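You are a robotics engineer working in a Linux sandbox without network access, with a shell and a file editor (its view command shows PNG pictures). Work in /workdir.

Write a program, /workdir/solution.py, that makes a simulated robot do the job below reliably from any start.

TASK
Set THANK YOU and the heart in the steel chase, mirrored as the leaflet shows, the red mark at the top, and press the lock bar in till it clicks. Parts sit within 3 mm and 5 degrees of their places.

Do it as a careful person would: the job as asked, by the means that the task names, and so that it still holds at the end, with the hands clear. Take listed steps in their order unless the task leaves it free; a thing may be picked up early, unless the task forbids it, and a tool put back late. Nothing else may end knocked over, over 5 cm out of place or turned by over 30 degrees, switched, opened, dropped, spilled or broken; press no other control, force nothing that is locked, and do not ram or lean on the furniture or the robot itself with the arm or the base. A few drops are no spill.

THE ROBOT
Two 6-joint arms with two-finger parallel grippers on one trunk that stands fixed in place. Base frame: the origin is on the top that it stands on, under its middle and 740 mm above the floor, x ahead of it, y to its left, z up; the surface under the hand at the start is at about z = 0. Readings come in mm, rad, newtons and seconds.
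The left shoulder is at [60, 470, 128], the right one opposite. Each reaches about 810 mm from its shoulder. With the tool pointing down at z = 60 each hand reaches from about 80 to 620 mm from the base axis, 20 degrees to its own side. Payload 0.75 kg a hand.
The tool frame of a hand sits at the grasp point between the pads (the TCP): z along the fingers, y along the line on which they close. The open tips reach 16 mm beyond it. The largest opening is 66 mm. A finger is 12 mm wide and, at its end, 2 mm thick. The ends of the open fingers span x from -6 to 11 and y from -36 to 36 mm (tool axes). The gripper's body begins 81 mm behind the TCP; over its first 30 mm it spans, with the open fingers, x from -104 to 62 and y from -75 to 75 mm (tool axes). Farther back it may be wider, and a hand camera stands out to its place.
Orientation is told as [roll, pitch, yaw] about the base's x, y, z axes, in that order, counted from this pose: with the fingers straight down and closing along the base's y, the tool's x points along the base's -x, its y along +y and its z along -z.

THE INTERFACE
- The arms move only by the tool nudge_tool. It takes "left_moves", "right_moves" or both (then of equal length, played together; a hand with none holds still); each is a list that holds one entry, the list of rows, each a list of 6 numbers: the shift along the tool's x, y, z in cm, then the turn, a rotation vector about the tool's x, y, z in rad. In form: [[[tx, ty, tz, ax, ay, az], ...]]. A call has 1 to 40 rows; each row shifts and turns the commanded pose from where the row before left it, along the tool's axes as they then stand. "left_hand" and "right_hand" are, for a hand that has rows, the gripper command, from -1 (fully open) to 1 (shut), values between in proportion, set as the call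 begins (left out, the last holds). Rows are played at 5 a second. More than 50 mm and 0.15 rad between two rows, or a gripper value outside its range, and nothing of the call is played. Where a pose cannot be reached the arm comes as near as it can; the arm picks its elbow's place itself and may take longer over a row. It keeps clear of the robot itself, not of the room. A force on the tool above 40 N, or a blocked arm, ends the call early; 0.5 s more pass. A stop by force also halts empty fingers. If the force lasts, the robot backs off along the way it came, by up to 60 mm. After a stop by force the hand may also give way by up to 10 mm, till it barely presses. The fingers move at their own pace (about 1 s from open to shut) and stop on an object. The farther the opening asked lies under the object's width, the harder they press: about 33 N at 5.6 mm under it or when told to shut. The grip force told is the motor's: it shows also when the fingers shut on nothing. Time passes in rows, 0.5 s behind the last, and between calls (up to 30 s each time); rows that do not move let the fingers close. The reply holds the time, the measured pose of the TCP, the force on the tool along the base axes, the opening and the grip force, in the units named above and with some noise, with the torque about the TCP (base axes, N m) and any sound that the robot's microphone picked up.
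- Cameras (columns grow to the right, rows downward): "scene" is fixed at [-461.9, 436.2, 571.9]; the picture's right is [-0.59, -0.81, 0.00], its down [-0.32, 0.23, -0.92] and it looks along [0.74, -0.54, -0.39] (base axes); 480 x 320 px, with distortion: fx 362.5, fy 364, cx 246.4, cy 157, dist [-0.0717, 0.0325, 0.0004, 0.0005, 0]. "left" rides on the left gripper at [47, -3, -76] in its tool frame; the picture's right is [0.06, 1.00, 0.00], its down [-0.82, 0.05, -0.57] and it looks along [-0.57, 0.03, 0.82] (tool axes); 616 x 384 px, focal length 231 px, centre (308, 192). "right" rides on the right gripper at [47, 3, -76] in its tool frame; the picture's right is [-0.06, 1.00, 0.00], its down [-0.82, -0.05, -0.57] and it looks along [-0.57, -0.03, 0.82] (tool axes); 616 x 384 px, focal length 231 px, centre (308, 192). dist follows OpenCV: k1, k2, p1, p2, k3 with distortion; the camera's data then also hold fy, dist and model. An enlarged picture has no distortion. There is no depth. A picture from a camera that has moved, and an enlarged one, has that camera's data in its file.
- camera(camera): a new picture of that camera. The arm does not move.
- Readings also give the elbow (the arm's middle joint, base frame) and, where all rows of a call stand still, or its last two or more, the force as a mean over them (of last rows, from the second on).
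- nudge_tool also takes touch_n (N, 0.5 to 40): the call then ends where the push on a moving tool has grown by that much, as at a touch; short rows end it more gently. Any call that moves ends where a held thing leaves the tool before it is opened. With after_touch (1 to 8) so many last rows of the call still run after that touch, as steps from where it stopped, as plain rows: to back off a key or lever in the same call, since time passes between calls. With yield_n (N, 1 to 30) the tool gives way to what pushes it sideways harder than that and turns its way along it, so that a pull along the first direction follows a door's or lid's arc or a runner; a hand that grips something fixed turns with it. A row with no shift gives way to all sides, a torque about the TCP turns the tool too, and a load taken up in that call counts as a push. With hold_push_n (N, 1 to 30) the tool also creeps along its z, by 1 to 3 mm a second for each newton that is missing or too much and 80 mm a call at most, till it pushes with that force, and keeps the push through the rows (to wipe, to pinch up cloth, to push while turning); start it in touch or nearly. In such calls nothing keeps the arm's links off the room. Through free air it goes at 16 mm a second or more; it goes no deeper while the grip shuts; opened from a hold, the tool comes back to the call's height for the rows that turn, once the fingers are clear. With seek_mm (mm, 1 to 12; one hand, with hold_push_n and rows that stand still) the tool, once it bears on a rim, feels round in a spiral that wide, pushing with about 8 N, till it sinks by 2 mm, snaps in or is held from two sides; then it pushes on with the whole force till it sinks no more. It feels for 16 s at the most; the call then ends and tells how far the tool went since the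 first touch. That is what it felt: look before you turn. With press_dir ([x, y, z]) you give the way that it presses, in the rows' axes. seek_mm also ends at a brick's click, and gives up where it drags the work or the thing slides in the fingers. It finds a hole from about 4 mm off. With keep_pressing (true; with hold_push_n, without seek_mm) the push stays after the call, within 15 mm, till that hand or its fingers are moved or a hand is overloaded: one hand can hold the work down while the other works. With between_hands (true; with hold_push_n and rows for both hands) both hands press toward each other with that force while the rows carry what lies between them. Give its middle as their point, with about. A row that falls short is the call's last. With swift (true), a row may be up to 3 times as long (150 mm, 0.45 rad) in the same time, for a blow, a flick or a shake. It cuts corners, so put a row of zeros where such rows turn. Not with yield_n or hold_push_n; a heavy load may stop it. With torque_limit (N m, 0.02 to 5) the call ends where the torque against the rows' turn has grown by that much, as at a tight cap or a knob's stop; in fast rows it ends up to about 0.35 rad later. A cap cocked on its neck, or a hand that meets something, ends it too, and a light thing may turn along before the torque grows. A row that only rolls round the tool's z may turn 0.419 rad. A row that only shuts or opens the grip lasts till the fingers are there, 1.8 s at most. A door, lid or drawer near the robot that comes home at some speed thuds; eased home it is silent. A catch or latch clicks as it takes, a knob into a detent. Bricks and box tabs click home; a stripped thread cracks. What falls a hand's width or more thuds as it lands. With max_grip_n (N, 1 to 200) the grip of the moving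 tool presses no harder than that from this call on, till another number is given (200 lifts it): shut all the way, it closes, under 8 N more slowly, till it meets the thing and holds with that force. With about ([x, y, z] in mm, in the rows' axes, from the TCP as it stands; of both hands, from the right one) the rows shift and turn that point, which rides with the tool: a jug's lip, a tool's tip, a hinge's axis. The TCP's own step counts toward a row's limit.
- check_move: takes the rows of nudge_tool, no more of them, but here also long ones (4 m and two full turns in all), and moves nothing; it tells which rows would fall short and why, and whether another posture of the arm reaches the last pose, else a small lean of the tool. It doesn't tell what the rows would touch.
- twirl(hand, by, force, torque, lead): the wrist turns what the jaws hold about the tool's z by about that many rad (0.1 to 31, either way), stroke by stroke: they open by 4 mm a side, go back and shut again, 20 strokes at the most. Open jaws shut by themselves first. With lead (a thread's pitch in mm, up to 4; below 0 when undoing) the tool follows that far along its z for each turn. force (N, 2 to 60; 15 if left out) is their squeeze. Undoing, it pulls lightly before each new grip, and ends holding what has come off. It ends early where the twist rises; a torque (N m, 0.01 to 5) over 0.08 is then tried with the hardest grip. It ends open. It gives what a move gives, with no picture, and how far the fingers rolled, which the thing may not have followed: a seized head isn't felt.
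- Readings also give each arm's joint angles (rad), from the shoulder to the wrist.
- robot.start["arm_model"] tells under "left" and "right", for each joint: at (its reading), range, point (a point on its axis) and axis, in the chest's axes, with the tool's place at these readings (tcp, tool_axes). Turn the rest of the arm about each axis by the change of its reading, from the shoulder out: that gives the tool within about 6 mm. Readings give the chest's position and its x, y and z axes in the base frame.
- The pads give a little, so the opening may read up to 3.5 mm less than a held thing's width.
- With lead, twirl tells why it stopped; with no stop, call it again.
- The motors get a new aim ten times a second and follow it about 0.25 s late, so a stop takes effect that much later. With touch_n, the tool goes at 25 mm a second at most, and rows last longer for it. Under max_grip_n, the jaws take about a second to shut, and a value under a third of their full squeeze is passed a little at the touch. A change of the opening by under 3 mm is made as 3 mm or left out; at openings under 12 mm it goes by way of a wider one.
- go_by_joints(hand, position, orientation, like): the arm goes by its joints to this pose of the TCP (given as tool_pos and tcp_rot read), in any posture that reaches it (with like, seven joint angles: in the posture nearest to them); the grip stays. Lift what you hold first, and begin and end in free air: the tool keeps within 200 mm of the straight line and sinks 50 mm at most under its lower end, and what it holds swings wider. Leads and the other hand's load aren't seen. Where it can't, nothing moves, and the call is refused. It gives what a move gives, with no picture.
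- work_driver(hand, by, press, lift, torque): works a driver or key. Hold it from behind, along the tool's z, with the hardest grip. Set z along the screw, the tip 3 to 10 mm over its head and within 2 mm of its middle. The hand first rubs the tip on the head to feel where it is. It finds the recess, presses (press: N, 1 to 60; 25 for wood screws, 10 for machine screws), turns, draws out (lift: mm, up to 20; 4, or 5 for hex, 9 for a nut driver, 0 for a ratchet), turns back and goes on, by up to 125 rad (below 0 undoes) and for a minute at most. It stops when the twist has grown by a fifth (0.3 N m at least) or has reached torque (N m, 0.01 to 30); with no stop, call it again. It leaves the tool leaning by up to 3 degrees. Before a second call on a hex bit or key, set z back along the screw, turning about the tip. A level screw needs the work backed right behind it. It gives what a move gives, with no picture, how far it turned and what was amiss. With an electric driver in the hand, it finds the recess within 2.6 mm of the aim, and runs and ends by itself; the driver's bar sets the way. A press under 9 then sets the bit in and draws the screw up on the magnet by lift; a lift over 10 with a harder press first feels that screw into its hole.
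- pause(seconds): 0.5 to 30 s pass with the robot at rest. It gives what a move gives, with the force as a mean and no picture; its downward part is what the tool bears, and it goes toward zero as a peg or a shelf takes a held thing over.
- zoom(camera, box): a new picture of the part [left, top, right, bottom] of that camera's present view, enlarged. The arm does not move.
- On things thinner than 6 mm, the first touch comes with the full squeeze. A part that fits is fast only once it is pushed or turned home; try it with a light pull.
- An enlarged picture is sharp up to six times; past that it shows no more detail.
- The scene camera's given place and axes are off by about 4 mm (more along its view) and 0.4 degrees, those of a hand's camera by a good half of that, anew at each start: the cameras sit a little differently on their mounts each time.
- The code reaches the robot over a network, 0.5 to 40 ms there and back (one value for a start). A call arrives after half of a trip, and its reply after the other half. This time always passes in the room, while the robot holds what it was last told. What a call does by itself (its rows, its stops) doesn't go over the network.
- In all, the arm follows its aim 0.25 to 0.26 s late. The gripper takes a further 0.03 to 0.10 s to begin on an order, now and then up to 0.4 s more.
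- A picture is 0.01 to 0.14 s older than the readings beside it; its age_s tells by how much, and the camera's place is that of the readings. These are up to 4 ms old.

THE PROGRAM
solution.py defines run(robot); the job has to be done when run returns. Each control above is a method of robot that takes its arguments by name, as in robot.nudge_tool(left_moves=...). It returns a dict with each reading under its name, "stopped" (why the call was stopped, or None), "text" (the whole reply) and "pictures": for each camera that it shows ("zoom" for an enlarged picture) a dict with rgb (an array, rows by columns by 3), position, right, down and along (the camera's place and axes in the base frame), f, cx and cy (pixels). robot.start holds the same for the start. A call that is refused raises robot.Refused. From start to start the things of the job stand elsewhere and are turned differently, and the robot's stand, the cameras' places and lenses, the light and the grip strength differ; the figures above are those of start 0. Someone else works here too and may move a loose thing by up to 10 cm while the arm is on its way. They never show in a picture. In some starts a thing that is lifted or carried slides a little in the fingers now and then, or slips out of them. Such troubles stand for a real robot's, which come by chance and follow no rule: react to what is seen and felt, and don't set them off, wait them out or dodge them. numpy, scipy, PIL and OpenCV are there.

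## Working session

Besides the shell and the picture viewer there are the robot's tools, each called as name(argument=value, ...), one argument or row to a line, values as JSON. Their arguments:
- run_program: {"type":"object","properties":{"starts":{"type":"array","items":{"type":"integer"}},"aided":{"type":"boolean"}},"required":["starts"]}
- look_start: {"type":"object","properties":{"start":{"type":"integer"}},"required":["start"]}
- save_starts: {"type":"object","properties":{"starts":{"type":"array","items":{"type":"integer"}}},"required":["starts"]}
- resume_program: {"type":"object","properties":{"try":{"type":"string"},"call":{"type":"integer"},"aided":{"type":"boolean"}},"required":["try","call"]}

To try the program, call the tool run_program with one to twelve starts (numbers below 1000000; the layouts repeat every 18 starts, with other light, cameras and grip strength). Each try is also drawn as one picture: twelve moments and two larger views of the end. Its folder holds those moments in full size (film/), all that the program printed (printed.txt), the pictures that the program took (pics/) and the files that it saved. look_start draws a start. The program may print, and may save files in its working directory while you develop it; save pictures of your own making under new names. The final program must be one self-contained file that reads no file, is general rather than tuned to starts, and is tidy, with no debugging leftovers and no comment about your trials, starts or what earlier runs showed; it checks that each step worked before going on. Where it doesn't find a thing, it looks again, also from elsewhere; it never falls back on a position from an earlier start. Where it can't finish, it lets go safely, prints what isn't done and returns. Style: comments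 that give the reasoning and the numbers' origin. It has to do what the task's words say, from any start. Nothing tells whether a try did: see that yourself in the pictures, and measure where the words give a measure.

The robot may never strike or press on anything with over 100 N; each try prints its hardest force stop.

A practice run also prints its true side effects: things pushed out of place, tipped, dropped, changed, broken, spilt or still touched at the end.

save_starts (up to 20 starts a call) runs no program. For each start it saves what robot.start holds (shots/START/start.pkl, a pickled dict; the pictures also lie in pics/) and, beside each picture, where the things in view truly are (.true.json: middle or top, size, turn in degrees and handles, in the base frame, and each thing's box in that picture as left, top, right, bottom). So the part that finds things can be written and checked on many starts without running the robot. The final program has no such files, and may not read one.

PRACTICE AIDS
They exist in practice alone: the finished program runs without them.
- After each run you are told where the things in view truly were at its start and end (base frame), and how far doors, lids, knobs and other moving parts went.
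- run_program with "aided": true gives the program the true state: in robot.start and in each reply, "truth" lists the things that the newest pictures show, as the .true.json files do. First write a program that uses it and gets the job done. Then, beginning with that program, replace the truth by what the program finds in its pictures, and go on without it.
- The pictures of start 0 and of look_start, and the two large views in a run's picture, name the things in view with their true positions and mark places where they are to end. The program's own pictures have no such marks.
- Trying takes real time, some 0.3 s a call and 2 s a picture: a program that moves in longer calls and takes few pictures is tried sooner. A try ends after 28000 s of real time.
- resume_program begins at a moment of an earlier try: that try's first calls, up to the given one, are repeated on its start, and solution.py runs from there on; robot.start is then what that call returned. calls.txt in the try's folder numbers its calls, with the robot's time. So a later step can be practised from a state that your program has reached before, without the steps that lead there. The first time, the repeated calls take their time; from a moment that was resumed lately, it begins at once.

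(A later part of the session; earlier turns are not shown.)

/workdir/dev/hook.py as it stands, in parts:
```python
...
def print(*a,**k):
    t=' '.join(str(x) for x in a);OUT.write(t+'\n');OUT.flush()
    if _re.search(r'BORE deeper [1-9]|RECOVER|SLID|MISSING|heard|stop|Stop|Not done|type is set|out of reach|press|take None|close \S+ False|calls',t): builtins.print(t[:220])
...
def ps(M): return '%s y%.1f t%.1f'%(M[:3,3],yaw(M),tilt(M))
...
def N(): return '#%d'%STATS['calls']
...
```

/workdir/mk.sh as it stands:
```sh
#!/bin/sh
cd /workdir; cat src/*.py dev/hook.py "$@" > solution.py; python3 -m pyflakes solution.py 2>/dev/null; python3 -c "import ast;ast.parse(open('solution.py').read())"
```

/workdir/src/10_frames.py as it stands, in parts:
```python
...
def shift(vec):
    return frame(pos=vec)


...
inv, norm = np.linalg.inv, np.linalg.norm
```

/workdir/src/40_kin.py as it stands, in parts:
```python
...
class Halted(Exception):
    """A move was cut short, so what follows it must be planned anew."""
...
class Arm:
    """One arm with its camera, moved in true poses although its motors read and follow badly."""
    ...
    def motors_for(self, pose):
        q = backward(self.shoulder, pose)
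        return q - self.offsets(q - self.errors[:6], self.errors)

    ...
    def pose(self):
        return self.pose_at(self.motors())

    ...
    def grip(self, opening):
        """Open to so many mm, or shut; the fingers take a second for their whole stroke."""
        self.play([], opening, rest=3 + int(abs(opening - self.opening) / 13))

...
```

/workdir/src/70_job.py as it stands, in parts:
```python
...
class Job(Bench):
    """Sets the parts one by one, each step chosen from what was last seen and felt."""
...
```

run_program(
  starts=[200,201,202,203,204,205,206,207,208,209,210,211],
  aided=true,
)

```text
start 200: the program ran to its end; ended at 1039 s after 416 calls; force stops 0; side effects: none; picture: runs/038_start200/film.png
truly, at the start (base frame, mm): letter t block middle [291.0, 369.0, 21.0], turned -3.0 degrees; letter h block middle [451.0, -162.0, 21.0], turned -121.0 degrees; letter a block middle [221.0, -293.0, 21.0], turned 135.0 degrees; letter n block middle [318.0, 266.0, 21.0], turned 16.0 degrees; letter k block middle [150.0, -236.0, 11.0], turned -119.0 degrees; letter y block middle [188.0, 279.0, 21.0], turned 54.0 degrees; letter o block middle [260.0, 310.0, 21.0], turned -150.0 degrees; letter u block middle [148.0, 61.0, 12.0], turned 17.0 degrees; heart block middle [86.0, -64.0, 12.0], turned 73.0 degrees; spacer bar middle [425.0, 269.0, 16.0], turned 88.0 degrees; lock bar middle [316.0, -163.0, 16.0], turned 125.0 degrees; steel chase middle [285.0, 50.0, 18.0], turned -90.0 degrees; wood type board middle [360.0, 50.0, 5.0], turned -90.0 degrees; wood type leaflet middle [637.0, 50.0, 133.0], turned -90.0 degrees
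truly, at the end (base frame, mm): letter t block middle [320.0, 2.0, 27.0], turned -90.0 degrees; letter h block middle [320.0, 23.0, 27.0], turned -90.0 degrees; letter a block middle [320.0, 46.0, 27.0], turned -90.0 degrees; letter n block middle [320.0, 70.0, 27.0], turned 90.0 degrees; letter k block middle [320.0, 93.0, 27.0], turned -90.0 degrees; letter y block middle [270.0, 5.0, 27.0], turned -90.0 degrees; letter o block middle [270.0, 28.0, 27.0], turned 90.0 degrees; letter u block middle [270.0, 50.0, 27.0], turned -90.0 degrees; heart block middle [270.0, 82.0, 27.0], turned -90.0 degrees; spacer bar middle [295.0, 49.0, 22.0], turned -90.0 degrees; lock bar middle [245.0, 48.0, 34.0], turned 90.0 degrees; squishy toy middle [300.0, -691.0, 186.0]; coin dish middle [450.0, -710.0, 167.0], turned 0.0 degrees; steel chase middle [286.0, 48.0, 18.0], turned -90.0 degrees; wood type board middle [360.0, 50.0, 5.0], turned -90.0 degrees
#410 press {'hold_push_n': 12} [249.   46.1  71.8] [-0.9, 0.9, 13.1] None False
#411 press {'hold_push_n': 20} [249.2  45.8  71.8] [-2.0, 2.5, 22.7] None False
   [412 nudge_tool] ['heard: snap']
#412 press {'hold_push_n': 30} [248.9  45.5  70.9] [-3.8, 6.2, 33.6] None True
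The type is set and the lock bar has clicked.
{'calls': 416, 'pics': 96}

start 201: the program ran to its end; ended at 1074 s after 415 calls; force stops 0; side effects: none; picture: runs/038_start201/film.png
truly, at the start (base frame, mm): letter t block middle [154.0, 220.0, 10.0], turned 45.0 degrees; letter h block middle [493.0, -2.0, 21.0], turned -174.0 degrees; letter a block middle [185.0, -332.0, 21.0], turned 88.0 degrees; letter n block middle [455.0, 55.0, 21.0], turned 156.0 degrees; letter k block middle [137.0, 142.0, 12.0], turned 120.0 degrees; letter y block middle [284.0, 232.0, 21.0], turned 91.0 degrees; letter o block middle [191.0, 88.0, 21.0], turned 172.0 degrees; letter u block middle [103.0, 14.0, 12.0], turned 93.0 degrees; heart block middle [118.0, -229.0, 12.0], turned 159.0 degrees; spacer bar middle [414.0, 215.0, 16.0], turned -179.0 degrees; lock bar middle [495.0, -161.0, 16.0], turned 127.0 degrees; steel chase middle [285.0, 0.0, 18.0], turned -90.0 degrees; wood type board middle [360.0, 0.0, 5.0], turned -90.0 degrees; wood type leaflet middle [637.0, 0.0, 133.0], turned -90.0 degrees
truly, at the end (base frame, mm): letter t block middle [319.0, -47.0, 27.0], turned -90.0 degrees; letter h block middle [319.0, -26.0, 27.0], turned -90.0 degrees; letter a block middle [319.0, -3.0, 27.0], turned -90.0 degrees; letter n block middle [319.0, 22.0, 27.0], turned 90.0 degrees; letter k block middle [319.0, 44.0, 27.0], turned -90.0 degrees; letter y block middle [269.0, -44.0, 27.0], turned -90.0 degrees; letter o block middle [269.0, -20.0, 27.0], turned 90.0 degrees; letter u block middle [269.0, 2.0, 27.0], turned -90.0 degrees; heart block middle [269.0, 33.0, 27.0], turned -90.0 degrees; spacer bar middle [294.0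, 0.0, 22.0], turned 90.0 degrees; lock bar middle [244.0, 0.0, 34.0], turned 90.0 degrees; squishy toy middle [300.0, -741.0, 186.0]; coin dish middle [450.0, -760.0, 167.0], turned 0.0 degrees; steel chase middle [286.0, 0.0, 18.0], turned -90.0 degrees
#409 press {'hold_push_n': 12} [236.5  -0.9  72.2] [0.2, -0.6, 14.5] None False
#410 press {'hold_push_n': 20} [236.6  -0.6  72.1] [-2.0, -3.4, 21.5] None False
   [411 nudge_tool] ['heard: snap']
#411 press {'hold_push_n': 30} [236.4  -0.3  71.3] [-5.2, -11.5, 32.7] None True
The type is set and the lock bar has clicked.
{'calls': 415, 'pics': 99}

start 202: the program ran to its end; ended at 913 s after 368 calls; force stops 0; side effects: none; picture: runs/038_start202/film.png
truly, at the start (base frame, mm): letter t block middle [190.0, 260.0, 21.0], turned -159.0 degrees; letter h block middle [448.0, -196.0, 21.0], turned 9.0 degrees; letter a block middle [115.0, -48.0, 12.0], turned -41.0 degrees; letter n block middle [442.0, -44.0, 21.0], turned -107.0 degrees; letter k block middle [293.0, -192.0, 21.0], turned -16.0 degrees; letter y block middle [187.0, 313.0, 21.0], turned 137.0 degrees; letter o block middle [216.0, 190.0, 21.0], turned 175.0 degrees; letter u block middle [60.0, -150.0, 12.0], turned 17.0 degrees; heart block middle [168.0, -315.0, 18.0], turned -165.0 degrees; spacer bar middle [433.0, 90.0, 16.0], turned 18.0 degrees; lock bar middle [337.0, -116.0, 16.0], turned -160.0 degrees; steel chase middle [285.0, 0.0, 18.0], turned -90.0 degrees; wood type board middle [360.0, 0.0, 5.0], turned -90.0 degrees; wood type leaflet middle [637.0, 0.0, 133.0], turned -90.0 degrees
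truly, at the end (base frame, mm): letter t block middle [319.0, -47.0, 27.0], turned -90.0 degrees; letter h block middle [319.0, -26.0, 27.0], turned -90.0 degrees; letter a block middle [319.0, -3.0, 27.0], turned -90.0 degrees; letter n block middle [319.0, 21.0, 27.0], turned -90.0 degrees; letter k block middle [319.0, 44.0, 27.0], turned -90.0 degrees; letter y block middle [269.0, -44.0, 27.0], turned -90.0 degrees; letter o block middle [269.0, -20.0, 27.0], turned 90.0 degrees; letter u block middle [269.0, 2.0, 27.0], turned -90.0 degrees; heart block middle [269.0, 34.0, 27.0], turned -90.0 degrees; spacer bar middle [294.0, -1.0, 22.0], turned -90.0 degrees; lock bar middle [244.0, 0.0, 34.0], turned 90.0 degrees; squishy toy middle [300.0, -741.0, 186.0]; coin dish middle [450.0, -760.0, 167.0], turned 0.0 degrees
#86 close H False False TRUE [450.0, -98.0, 21.0] y9 t0
#362 press {'hold_push_n': 12} [239.5  -1.4  71.4] [-0.2, 0.7, 14.8] None False
#363 press {'hold_push_n': 20} [239.7  -1.   71.4] [-1.9, -2.9, 21.2] None False
   [364 nudge_tool] ['heard: snap']
#364 press {'hold_push_n': 30} [239.4  -1.1  70.4] [-4.5, -9.7, 29.1] None True
The type is set and the lock bar has clicked.
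{'calls': 368, 'pics': 83}

start 203: the program ran to its end; ended at 1006 s after 397 calls; force stops 0; side effects: none; picture: runs/038_start203/film.png
truly, at the start (base frame, mm): letter t block middle [128.0, 92.0, 12.0], turned -19.0 degrees; letter h block middle [415.0, -57.0, 21.0], turned -154.0 degrees; letter a block middle [268.0, -365.0, 21.0], turned -128.0 degrees; letter n block middle [320.0, -108.0, 21.0], turned 12.0 degrees; letter k block middle [197.0, -304.0, 21.0], turned 68.0 degrees; letter y block middle [226.0, 154.0, 21.0], turned -39.0 degrees; letter o block middle [184.0, -12.0, 21.0], turned -99.0 degrees; letter u block middle [105.0, -91.0, 12.0], turned -110.0 degrees; heart block middle [201.0, -211.0, 21.0], turned 110.0 degrees; spacer bar middle [493.0, 96.0, 16.0], turned -67.0 degrees; lock bar middle [482.0, -168.0, 16.0], turned -94.0 degrees; squishy toy middle [300.0, -741.0, 186.0]
truly, at the end (base frame, mm): letter t block middle [319.0, -47.0, 27.0], turned -90.0 degrees; letter h block middle [319.0, -26.0, 27.0], turned -90.0 degrees; letter a block middle [319.0, -3.0, 27.0], turned -90.0 degrees; letter n block middle [319.0, 22.0, 27.0], turned 90.0 degrees; letter k block middle [319.0, 45.0, 27.0], turned -90.0 degrees; letter y block middle [269.0, -44.0, 27.0], turned -90.0 degrees; letter o block middle [269.0, -20.0, 27.0], turned -90.0 degrees; letter u block middle [269.0, 2.0, 27.0], turned -90.0 degrees; heart block middle [269.0, 33.0, 27.0], turned -90.0 degrees; spacer bar middle [294.0, 0.0, 22.0], turned -90.0 degrees; lock bar middle [244.0, 0.0, 34.0], turned 90.0 degrees; coin dish middle [450.0, -760.0, 167.0], turned 0.0 degrees; steel chase middle [285.0, 0.0, 18.0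], turned -90.0 degrees
#142 close A False False TRUE [318.0, -345.0, 21.0] y-122 t0
#392 press {'hold_push_n': 12} [241.8  -3.3  71.5] [-0.3, 1.9, 14.8] None False
   [393 nudge_tool] ['heard: snap']
#393 press {'hold_push_n': 20} [241.6  -3.4  70.4] [-2.0, -4.1, 22.3] None True
The type is set and the lock bar has clicked.
{'calls': 397, 'pics': 93}

start 204: the program ran to its end; ended at 841 s after 349 calls; force stops 0; side effects: none; picture: runs/038_start204/film.png
truly, at the start (base frame, mm): letter t block middle [215.0, 241.0, 21.0], turned -70.0 degrees; letter h block middle [482.0, -155.0, 21.0], turned -151.0 degrees; letter a block middle [192.0, -156.0, 21.0], turned 19.0 degrees; letter n block middle [450.0, 49.0, 21.0], turned -151.0 degrees; letter k block middle [218.0, 180.0, 21.0], turned 113.0 degrees; letter y block middle [237.0, 350.0, 21.0], turned -46.0 degrees; letter o block middle [110.0, -7.0, 12.0], turned -172.0 degrees; letter u block middle [282.0, -84.0, 21.0], turned -6.0 degrees; heart block middle [221.0, -257.0, 21.0], turned 9.0 degrees; spacer bar middle [447.0, 198.0, 16.0], turned 51.0 degrees; lock bar middle [427.0, -60.0, 16.0], turned -163.0 degrees; steel chase middle [285.0, 50.0, 18.0], turned -90.0 degrees; wood type board middle [360.0, 50.0, 5.0], turned -90.0 degrees; wood type leaflet middle [637.0, 50.0, 133.0], turned -90.0 degrees
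truly, at the end (base frame, mm): letter t block middle [319.0, 3.0, 27.0], turned -90.0 degrees; letter h block middle [319.0, 23.0, 27.0], turned -90.0 degrees; letter a block middle [319.0, 47.0, 27.0], turned -90.0 degrees; letter n block middle [319.0, 71.0, 27.0], turned 90.0 degrees; letter k block middle [319.0, 93.0, 27.0], turned -90.0 degrees; letter y block middle [269.0, 5.0, 27.0], turned -90.0 degrees; letter o block middle [269.0, 29.0, 27.0], turned -90.0 degrees; letter u block middle [269.0, 51.0, 27.0], turned -90.0 degrees; heart block middle [269.0, 82.0, 27.0], turned -90.0 degrees; spacer bar middle [294.0, 48.0, 22.0], turned -90.0 degrees; lock bar middle [244.0, 49.0, 34.0], turned -90.0 degrees; squishy toy middle [300.0, -691.0, 186.0]; coin dish middle [450.0, -710.0, 167.0], turned 0.0 degrees; steel chase middle [286.0, 49.0, 18.0], turned -90.0 degrees; wood type board middle [360.0, 50.0, 5.0], turned -90.0 degrees
#203 take None 46.0 last fit 0.01 [-0.1  0.2 -0.  -0.1 -0.  -0. ]
#205 close Y False False TRUE [302.0, 340.0, 21.0] y-46 t0
#226 BORE deeper 4.6 left 0.6 [-3.6, 7.1, 10.1]
#294 BORE deeper 4.0 left -1.3 [-1.2, 3.9, 5.6]
   [345 nudge_tool] ['heard: snap']
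#345 press {'hold_push_n': 12} [249.1  52.4  70.2] [-1.3, 2.6, 15.2] None True
The type is set and the lock bar has clicked.
{'calls': 349, 'pics': 81}

start 205: the program ran to its end; ended at 924 s after 365 calls; force stops 0; side effects: none; picture: runs/038_start205/film.png
truly, at the start (base frame, mm): letter t block middle [314.0, 322.0, 21.0], turned 123.0 degrees; letter h block middle [467.0, -72.0, 21.0], turned -128.0 degrees; letter a block middle [291.0, -247.0, 21.0], turned -14.0 degrees; letter n block middle [349.0, 116.0, 21.0], turned 146.0 degrees; letter k block middle [128.0, -111.0, 12.0], turned 154.0 degrees; letter y block middle [195.0, 0.0, 21.0], turned 0.0 degrees; letter o block middle [266.0, 141.0, 21.0], turned -84.0 degrees; letter u block middle [203.0, -294.0, 21.0], turned 143.0 degrees; heart block middle [249.0, -378.0, 21.0], turned -98.0 degrees; spacer bar middle [458.0, 43.0, 16.0], turned -4.0 degrees; lock bar middle [407.0, -134.0, 16.0], turned -17.0 degrees; steel chase middle [285.0, 0.0, 18.0], turned -90.0 degrees; wood type board middle [360.0, 0.0, 5.0], turned -90.0 degrees; wood type leaflet middle [637.0, 0.0, 133.0], turned -90.0 degrees
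truly, at the end (base frame, mm): letter t block middle [319.0, -48.0, 27.0], turned -90.0 degrees; letter h block middle [319.0, -27.0, 27.0], turned -90.0 degrees; letter a block middle [319.0, -4.0, 27.0], turned -90.0 degrees; letter n block middle [319.0, 20.0, 27.0], turned 90.0 degrees; letter k block middle [319.0, 43.0, 27.0], turned -90.0 degrees; letter y block middle [269.0, -45.0, 27.0], turned -90.0 degrees; letter o block middle [269.0, -22.0, 27.0], turned -90.0 degrees; letter u block middle [269.0, 0.0, 27.0], turned -90.0 degrees; heart block middle [269.0, 32.0, 27.0], turned -90.0 degrees; spacer bar middle [294.0, -2.0, 22.0], turned -90.0 degrees; lock bar middle [244.0, -2.0, 34.0], turned 90.0 degrees; squishy toy middle [300.0, -741.0, 186.0]; coin dish middle [450.0, -760.0, 167.0], turned 0.0 degrees; steel chase middle [286.0, -1.0, 18.0], turned -90.0 degrees
#359 press {'hold_push_n': 12} [240.5  -0.2  71.2] [0.3, -0.3, 15.4] None False
#360 press {'hold_push_n': 20} [240.6  -0.6  71.1] [-0.1, 3.6, 22.0] None False
   [361 nudge_tool] ['heard: snap']
#361 press {'hold_push_n': 30} [240.2  -0.4  70.2] [-1.5, 8.2, 31.1] None True
The type is set and the lock bar has clicked.
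{'calls': 365, 'pics': 83}

start 206: the program ran to its end; ended at 902 s after 368 calls; force stops 0; side effects: none; picture: runs/038_start206/film.png
truly, at the start (base frame, mm): letter t block middle [246.0, 266.0, 21.0], turned 63.0 degrees; letter h block middle [330.0, -211.0, 21.0], turned -143.0 degrees; letter a block middle [263.0, -205.0, 21.0], turned 112.0 degrees; letter n block middle [448.0, -192.0, 21.0], turned -24.0 degrees; letter k block middle [110.0, -223.0, 12.0], turned -92.0 degrees; letter y block middle [198.0, 216.0, 21.0], turned -178.0 degrees; letter o block middle [109.0, -24.0, 12.0], turned 19.0 degrees; letter u block middle [229.0, -413.0, 21.0], turned -13.0 degrees; heart block middle [118.0, -120.0, 12.0], turned -120.0 degrees; spacer bar middle [458.0, 53.0, 16.0], turned -159.0 degrees; lock bar middle [447.0, -98.0, 16.0], turned 111.0 degrees; steel chase middle [285.0, -50.0, 18.0], turned -90.0 degrees; wood type board middle [360.0, -50.0, 5.0], turned -90.0 degrees; wood type leaflet middle [637.0, -50.0, 133.0], turned -90.0 degrees
truly, at the end (base frame, mm): letter t block middle [319.0, -97.0, 27.0], turned -90.0 degrees; letter h block middle [319.0, -76.0, 27.0], turned -90.0 degrees; letter a block middle [319.0, -53.0, 27.0], turned -90.0 degrees; letter n block middle [319.0, -29.0, 27.0], turned 90.0 degrees; letter k block middle [319.0, -7.0, 27.0], turned -90.0 degrees; letter y block middle [269.0, -94.0, 27.0], turned -90.0 degrees; letter o block middle [269.0, -70.0, 27.0], turned -90.0 degrees; letter u block middle [269.0, -48.0, 27.0], turned -90.0 degrees; heart block middle [269.0, -17.0, 27.0], turned -90.0 degrees; spacer bar middle [294.0, -51.0, 22.0], turned 90.0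 degrees; lock bar middle [244.0, -50.0, 34.0], turned -90.0 degrees; squishy toy middle [300.0, -791.0, 186.0]; steel chase middle [285.0, -50.0, 18.0], turned -90.0 degrees; wood type board middle [360.0, -50.0, 5.0], turned -90.0 degrees; coin dish middle [450.0, -810.0, 167.0], turned 0.0 degrees
#118 close A False False TRUE [223.0, -159.0, 21.0] y107 t0
   [364 nudge_tool] ['heard: snap']
#364 press {'hold_push_n': 12} [241.1 -50.8  70.5] [-0.1, -1.6, 14.2] None True
The type is set and the lock bar has clicked.
{'calls': 368, 'pics': 84}

start 207: the program ran to its end; ended at 1085 s after 425 calls; force stops 0; side effects: none; picture: runs/038_start207/film.png
truly, at the start (base frame, mm): letter t block middle [156.0, 215.0, 10.0], turned 149.0 degrees; letter h block middle [448.0, -23.0, 21.0], turned 29.0 degrees; letter a block middle [219.0, -261.0, 21.0], turned -49.0 degrees; letter n block middle [491.0, -148.0, 21.0], turned -123.0 degrees; letter k block middle [203.0, -378.0, 21.0], turned 107.0 degrees; letter o block middle [190.0, 109.0, 21.0], turned 104.0 degrees; letter u block middle [125.0, -292.0, 12.0], turned -119.0 degrees; heart block middle [174.0, -147.0, 19.0], turned -36.0 degrees; spacer bar middle [393.0, 96.0, 16.0], turned -132.0 degrees; lock bar middle [432.0, -237.0, 16.0], turned 35.0 degrees; steel chase middle [285.0, -50.0, 18.0], turned -90.0 degrees; wood type board middle [360.0, -50.0, 5.0], turned -90.0 degrees
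truly, at the end (base frame, mm): letter t block middle [319.0, -97.0, 27.0], turned -90.0 degrees; letter h block middle [319.0, -76.0, 27.0], turned -90.0 degrees; letter a block middle [319.0, -53.0, 27.0], turned -90.0 degrees; letter n block middle [319.0, -29.0, 27.0], turned -90.0 degrees; letter k block middle [319.0, -6.0, 27.0], turned -90.0 degrees; letter y block middle [269.0, -94.0, 27.0], turned -90.0 degrees; letter o block middle [269.0, -70.0, 27.0], turned 90.0 degrees; letter u block middle [269.0, -48.0, 27.0], turned -90.0 degrees; heart block middle [269.0, -16.0, 27.0], turned -90.0 degrees; spacer bar middle [294.0, -50.0, 22.0], turned -90.0 degrees; lock bar middle [244.0, -50.0, 34.0], turned -90.0 degrees; squishy toy middle [300.0, -791.0, 186.0]; steel chase middle [285.0, -50.0, 18.0], turned -90.0 degrees; wood type board middle [360.0, -50.0, 5.0], turned -90.0 degrees; coin dish middle [450.0, -810.0, 167.0], turned 0.0 degrees
#165 close A False False TRUE [252.0, -355.0, 21.0] y-53 t0
#243 held 0.89/255 tip [-0.2  0.  20.4] lean 6.3 cl [0.0, -1.0, 0.01] moved [-1.3  0.7 -4.6  1.4 -0.4 -0.4] SLID
   [421 nudge_tool] ['heard: snap']
#421 press {'hold_push_n': 12} [249.9 -50.9  70.6] [0.1, 2.0, 14.0] None True
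The type is set and the lock bar has clicked.
{'calls': 425, 'pics': 102}

start 208: the program ran to its end; ended at 846 s after 345 calls; force stops 0; side effects: none; picture: runs/038_start208/film.png
truly, at the start (base frame, mm): letter t block middle [294.0, 238.0, 21.0], turned -119.0 degrees; letter a block middle [259.0, -215.0, 21.0], turned 37.0 degrees; letter n block middle [426.0, 111.0, 21.0], turned 67.0 degrees; letter k block middle [164.0, -45.0, 16.0], turned 119.0 degrees; letter y block middle [319.0, 297.0, 21.0], turned -144.0 degrees; letter o block middle [270.0, 176.0, 21.0], turned 10.0 degrees; letter u block middle [322.0, -285.0, 21.0], turned -46.0 degrees; heart block middle [175.0, -153.0, 20.0], turned 157.0 degrees; spacer bar middle [436.0, 217.0, 16.0], turned 167.0 degrees; lock bar middle [445.0, -206.0, 16.0], turned -177.0 degrees; steel chase middle [285.0, 0.0, 18.0], turned -90.0 degrees; wood type board middle [360.0, 0.0, 5.0], turned -90.0 degrees; wood type leaflet middle [637.0, 0.0, 133.0], turned -90.0 degrees
truly, at the end (base frame, mm): letter t block middle [320.0, -48.0, 27.0], turned -90.0 degrees; letter h block middle [320.0, -28.0, 27.0], turned -90.0 degrees; letter a block middle [320.0, -4.0, 27.0], turned -90.0 degrees; letter n block middle [320.0, 20.0, 27.0], turned -90.0 degrees; letter k block middle [320.0, 42.0, 27.0], turned -90.0 degrees; letter y block middle [270.0, -46.0, 27.0], turned -90.0 degrees; letter o block middle [270.0, -22.0, 27.0], turned 90.0 degrees; letter u block middle [270.0, 0.0, 27.0], turned -90.0 degrees; heart block middle [270.0, 31.0, 27.0], turned -90.0 degrees; spacer bar middle [295.0, -3.0, 22.0], turned 90.0 degrees; lock bar middle [245.0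, -2.0, 34.0], turned 90.0 degrees; coin dish middle [450.0, -760.0, 167.0], turned 0.0 degrees
#86 close H False False TRUE [497.0, 79.0, 21.0] y-30 t0
#340 press {'hold_push_n': 12} [240.2  -1.3  70.9] [-1.6, 1.9, 15.2] None False
   [341 nudge_tool] ['heard: snap']
#341 press {'hold_push_n': 20} [240.   -1.1  69.7] [-1.1, 4.6, 22.2] None True
The type is set and the lock bar has clicked.
{'calls': 345, 'pics': 79}

start 209: the program ran to its end; ended at 849 s after 348 calls; force stops 0; side effects: none; picture: runs/038_start209/film.png
truly, at the start (base frame, mm): letter t block middle [196.0, 279.0, 21.0], turned 165.0 degrees; letter h block middle [448.0, -32.0, 21.0], turned 160.0 degrees; letter a block middle [95.0, 27.0, 12.0], turned 90.0 degrees; letter n block middle [429.0, 137.0, 21.0], turned -96.0 degrees; letter k block middle [186.0, -43.0, 21.0], turned -14.0 degrees; letter y block middle [143.0, 180.0, 12.0], turned 129.0 degrees; letter o block middle [285.0, 168.0, 21.0], turned 94.0 degrees; letter u block middle [195.0, -309.0, 21.0], turned -151.0 degrees; heart block middle [260.0, -235.0, 21.0], turned 157.0 degrees; spacer bar middle [372.0, 210.0, 16.0], turned 149.0 degrees; lock bar middle [478.0, -134.0, 16.0], turned -105.0 degrees; steel chase middle [285.0, 50.0, 18.0], turned -90.0 degrees; wood type board middle [360.0, 50.0, 5.0], turned -90.0 degrees; wood type leaflet middle [637.0, 50.0, 133.0], turned -90.0 degrees
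truly, at the end (base frame, mm): letter t block middle [319.0, 3.0, 27.0], turned -90.0 degrees; letter h block middle [319.0, 23.0, 27.0], turned -90.0 degrees; letter a block middle [319.0, 47.0, 27.0], turned -90.0 degrees; letter n block middle [319.0, 71.0, 27.0], turned -90.0 degrees; letter k block middle [319.0, 93.0, 27.0], turned -90.0 degrees; letter y block middle [269.0, 5.0, 27.0], turned -90.0 degrees; letter o block middle [269.0, 29.0, 27.0], turned 90.0 degrees; letter u block middle [269.0, 51.0, 27.0], turned -90.0 degrees; heart block middle [269.0, 83.0, 27.0], turned -90.0 degrees; spacer bar middle [294.0, 49.0, 22.0], turned 90.0 degrees; lock bar middle [244.0, 49.0, 34.0], turned -90.0 degrees; squishy toy middle [300.0, -691.0, 186.0]; coin dish middle [450.0, -710.0, 167.0], turned 0.0 degrees; steel chase middle [285.0, 49.0, 18.0], turned -90.0 degrees; wood type board middle [360.0, 50.0, 5.0], turned -90.0 degrees
#94 BORE deeper 4.3 left -1.1 [0.5, 0.8, 1.8]
   [344 nudge_tool] ['heard: snap']
#344 press {'hold_push_n': 12} [246.2  45.6  70.5] [-0.3, 0.9, 14.9] None True
The type is set and the lock bar has clicked.
{'calls': 348, 'pics': 77}

start 210: the program ran to its end; ended at 868 s after 348 calls; force stops 0; side effects: none; picture: runs/038_start210/film.png
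truly, at the start (base frame, mm): letter t block middle [269.0, 186.0, 21.0], turned 74.0 degrees; letter h block middle [425.0, 148.0, 21.0], turned 122.0 degrees; letter a block middle [159.0, 102.0, 15.0], turned 41.0 degrees; letter n block middle [411.0, -41.0, 21.0], turned 115.0 degrees; letter k block middle [200.0, -188.0, 21.0], turned 148.0 degrees; letter y block middle [135.0, 223.0, 12.0], turned 51.0 degrees; letter o block middle [171.0, 298.0, 18.0], turned -46.0 degrees; letter u block middle [316.0, -341.0, 21.0], turned -169.0 degrees; heart block middle [167.0, -20.0, 18.0], turned -126.0 degrees; spacer bar middle [476.0, 77.0, 16.0], turned 97.0 degrees; lock bar middle [429.0, -185.0, 16.0], turned -25.0 degrees; steel chase middle [285.0, 0.0, 18.0], turned -90.0 degrees; wood type board middle [360.0, 0.0, 5.0], turned -90.0 degrees; wood type leaflet middle [637.0, 0.0, 133.0], turned -90.0 degrees
truly, at the end (base frame, mm): letter t block middle [319.0, -47.0, 27.0], turned -90.0 degrees; letter h block middle [319.0, -27.0, 27.0], turned -90.0 degrees; letter a block middle [319.0, -3.0, 27.0], turned -90.0 degrees; letter n block middle [319.0, 21.0, 27.0], turned 90.0 degrees; letter k block middle [319.0, 44.0, 27.0], turned -90.0 degrees; letter y block middle [269.0, -45.0, 27.0], turned -90.0 degrees; letter o block middle [269.0, -21.0, 27.0], turned 90.0 degrees; letter u block middle [269.0, 1.0, 27.0], turned -90.0 degrees; heart block middle [269.0, 33.0, 27.0], turned -90.0 degrees; spacer bar middle [294.0, -1.0, 22.0], turned 90.0 degrees; lock bar middle [244.0, -1.0, 34.0], turned -90.0 degrees; squishy toy middle [300.0, -741.0, 186.0]; coin dish middle [450.0, -760.0, 167.0], turned 0.0 degrees; steel chase middle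 [286.0, -1.0, 18.0], turned -90.0 degrees
#82 BORE deeper 4.3 left 2.2 [-3.6, 8.2, 12.0]
   [344 nudge_tool] ['heard: snap']
#344 press {'hold_push_n': 12} [251.7  -1.6  70.8] [-0.3, -0.4, 12.9] None True
The type is set and the lock bar has clicked.
{'calls': 348, 'pics': 76}

start 211: the program ran to its end; ended at 859 s after 359 calls; force stops 0; side effects: none; picture: runs/038_start211/film.png
truly, at the start (base frame, mm): letter t block middle [196.0, 168.0, 21.0], turned -77.0 degrees; letter h block middle [451.0, -182.0, 21.0], turned 162.0 degrees; letter a block middle [147.0, -64.0, 12.0], turned -151.0 degrees; letter n block middle [435.0, -42.0, 21.0], turned 164.0 degrees; letter k block middle [93.0, -124.0, 12.0], turned -135.0 degrees; letter y block middle [281.0, 168.0, 21.0], turned 101.0 degrees; letter o block middle [115.0, 65.0, 12.0], turned -174.0 degrees; letter u block middle [161.0, -201.0, 16.0], turned -113.0 degrees; heart block middle [229.0, -338.0, 21.0], turned 76.0 degrees; spacer bar middle [471.0, 26.0, 16.0], turned -17.0 degrees; lock bar middle [322.0, -124.0, 16.0], turned -14.0 degrees; steel chase middle [285.0, 0.0, 18.0], turned -90.0 degrees; wood type board middle [360.0, 0.0, 5.0], turned -90.0 degrees; wood type leaflet middle [637.0, 0.0, 133.0], turned -90.0 degrees
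truly, at the end (base frame, mm): letter t block middle [319.0, -47.0, 27.0], turned -90.0 degrees; letter h block middle [319.0, -27.0, 27.0], turned -90.0 degrees; letter a block middle [319.0, -3.0, 27.0], turned -90.0 degrees; letter n block middle [319.0, 22.0, 27.0], turned -90.0 degrees; letter k block middle [319.0, 44.0, 27.0], turned -90.0 degrees; letter y block middle [269.0, -45.0, 27.0], turned -90.0 degrees; letter o block middle [269.0, -21.0, 27.0], turned -90.0 degrees; letter u block middle [269.0, 1.0, 27.0], turned -90.0 degrees; heart block middle [269.0, 34.0, 27.0], turned -90.0 degrees; spacer bar middle [294.0, 0.0, 22.0], turned -90.0 degrees; lock bar middle [244.0, -1.0, 34.0], turned 90.0 degrees; squishy toy middle [300.0, -741.0, 186.0]; coin dish middle [450.0, -760.0, 167.0], turned 0.0 degrees; steel chase middle [285.0, -1.0, 18.0], turned -90.0 degrees
#301 BORE deeper 4.5 left 0.1 [-2.2, -1.9, 0.6]
#303 BORE deeper 5.0 left -0.1 [0.6, 4.0, 3.0]
#354 press {'hold_push_n': 12} [242.7  -5.8  71.1] [-0.6, -1.0, 14.5] None False
   [355 nudge_tool] ['heard: snap']
#355 press {'hold_push_n': 20} [242.5  -6.   70.2] [-1.6, -3.4, 22.0] None True
The type is set and the lock bar has clicked.
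{'calls': 359, 'pics': 75}
```

```bash
cd /workdir; head -3 dev/fault[1-4].py | grep "#"; cat > dev/fault7.py <<'E'

# fault injection: the held part is let go partway through a random move
import random
RND=random.Random();ST={'left':4,'seeded':False,'job':None,'busy':False}
_init=Job.__init__
def init(s,robot): _init(s,robot);ST['job']=s;RND.seed(int(robot.start['right_tool_pos'][0]*10)+1)
Job.__init__=init
_play=Arm.play
def play(s,angles,opening=None,rest=2):
    job=ST['job']
    if job.held and len(angles)>1 and ST['left'] and not ST['busy'] and RND.random()<0.055:
        ST['left']-=1;ST['busy']=True
        try:
            _play(s,angles[:RND.randint(1,len(angles))],None,0)
            print(N(),'FAULT stop drop',job.held.name,ps(s.pose@inv(job.grasp)))
            s.grip(s.opening+10);_play(s,[s.motors_for(shift(28*Z)@s.aim)]);s.grip(0)
        finally: ST['busy']=False
        raise Halted('dev drop')
    _play(s,angles,opening,rest)
Arm.play=play
E
./mk.sh dev/fault7.py
```

```text
# fault injection: first tries go wrong on purpose
# fault injection: parts are let go at random moments of the carry
# fault injection: blocks are first laid face down or on end, and then forgotten
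# fault injection: a block in the middle of a row has to come out again
```

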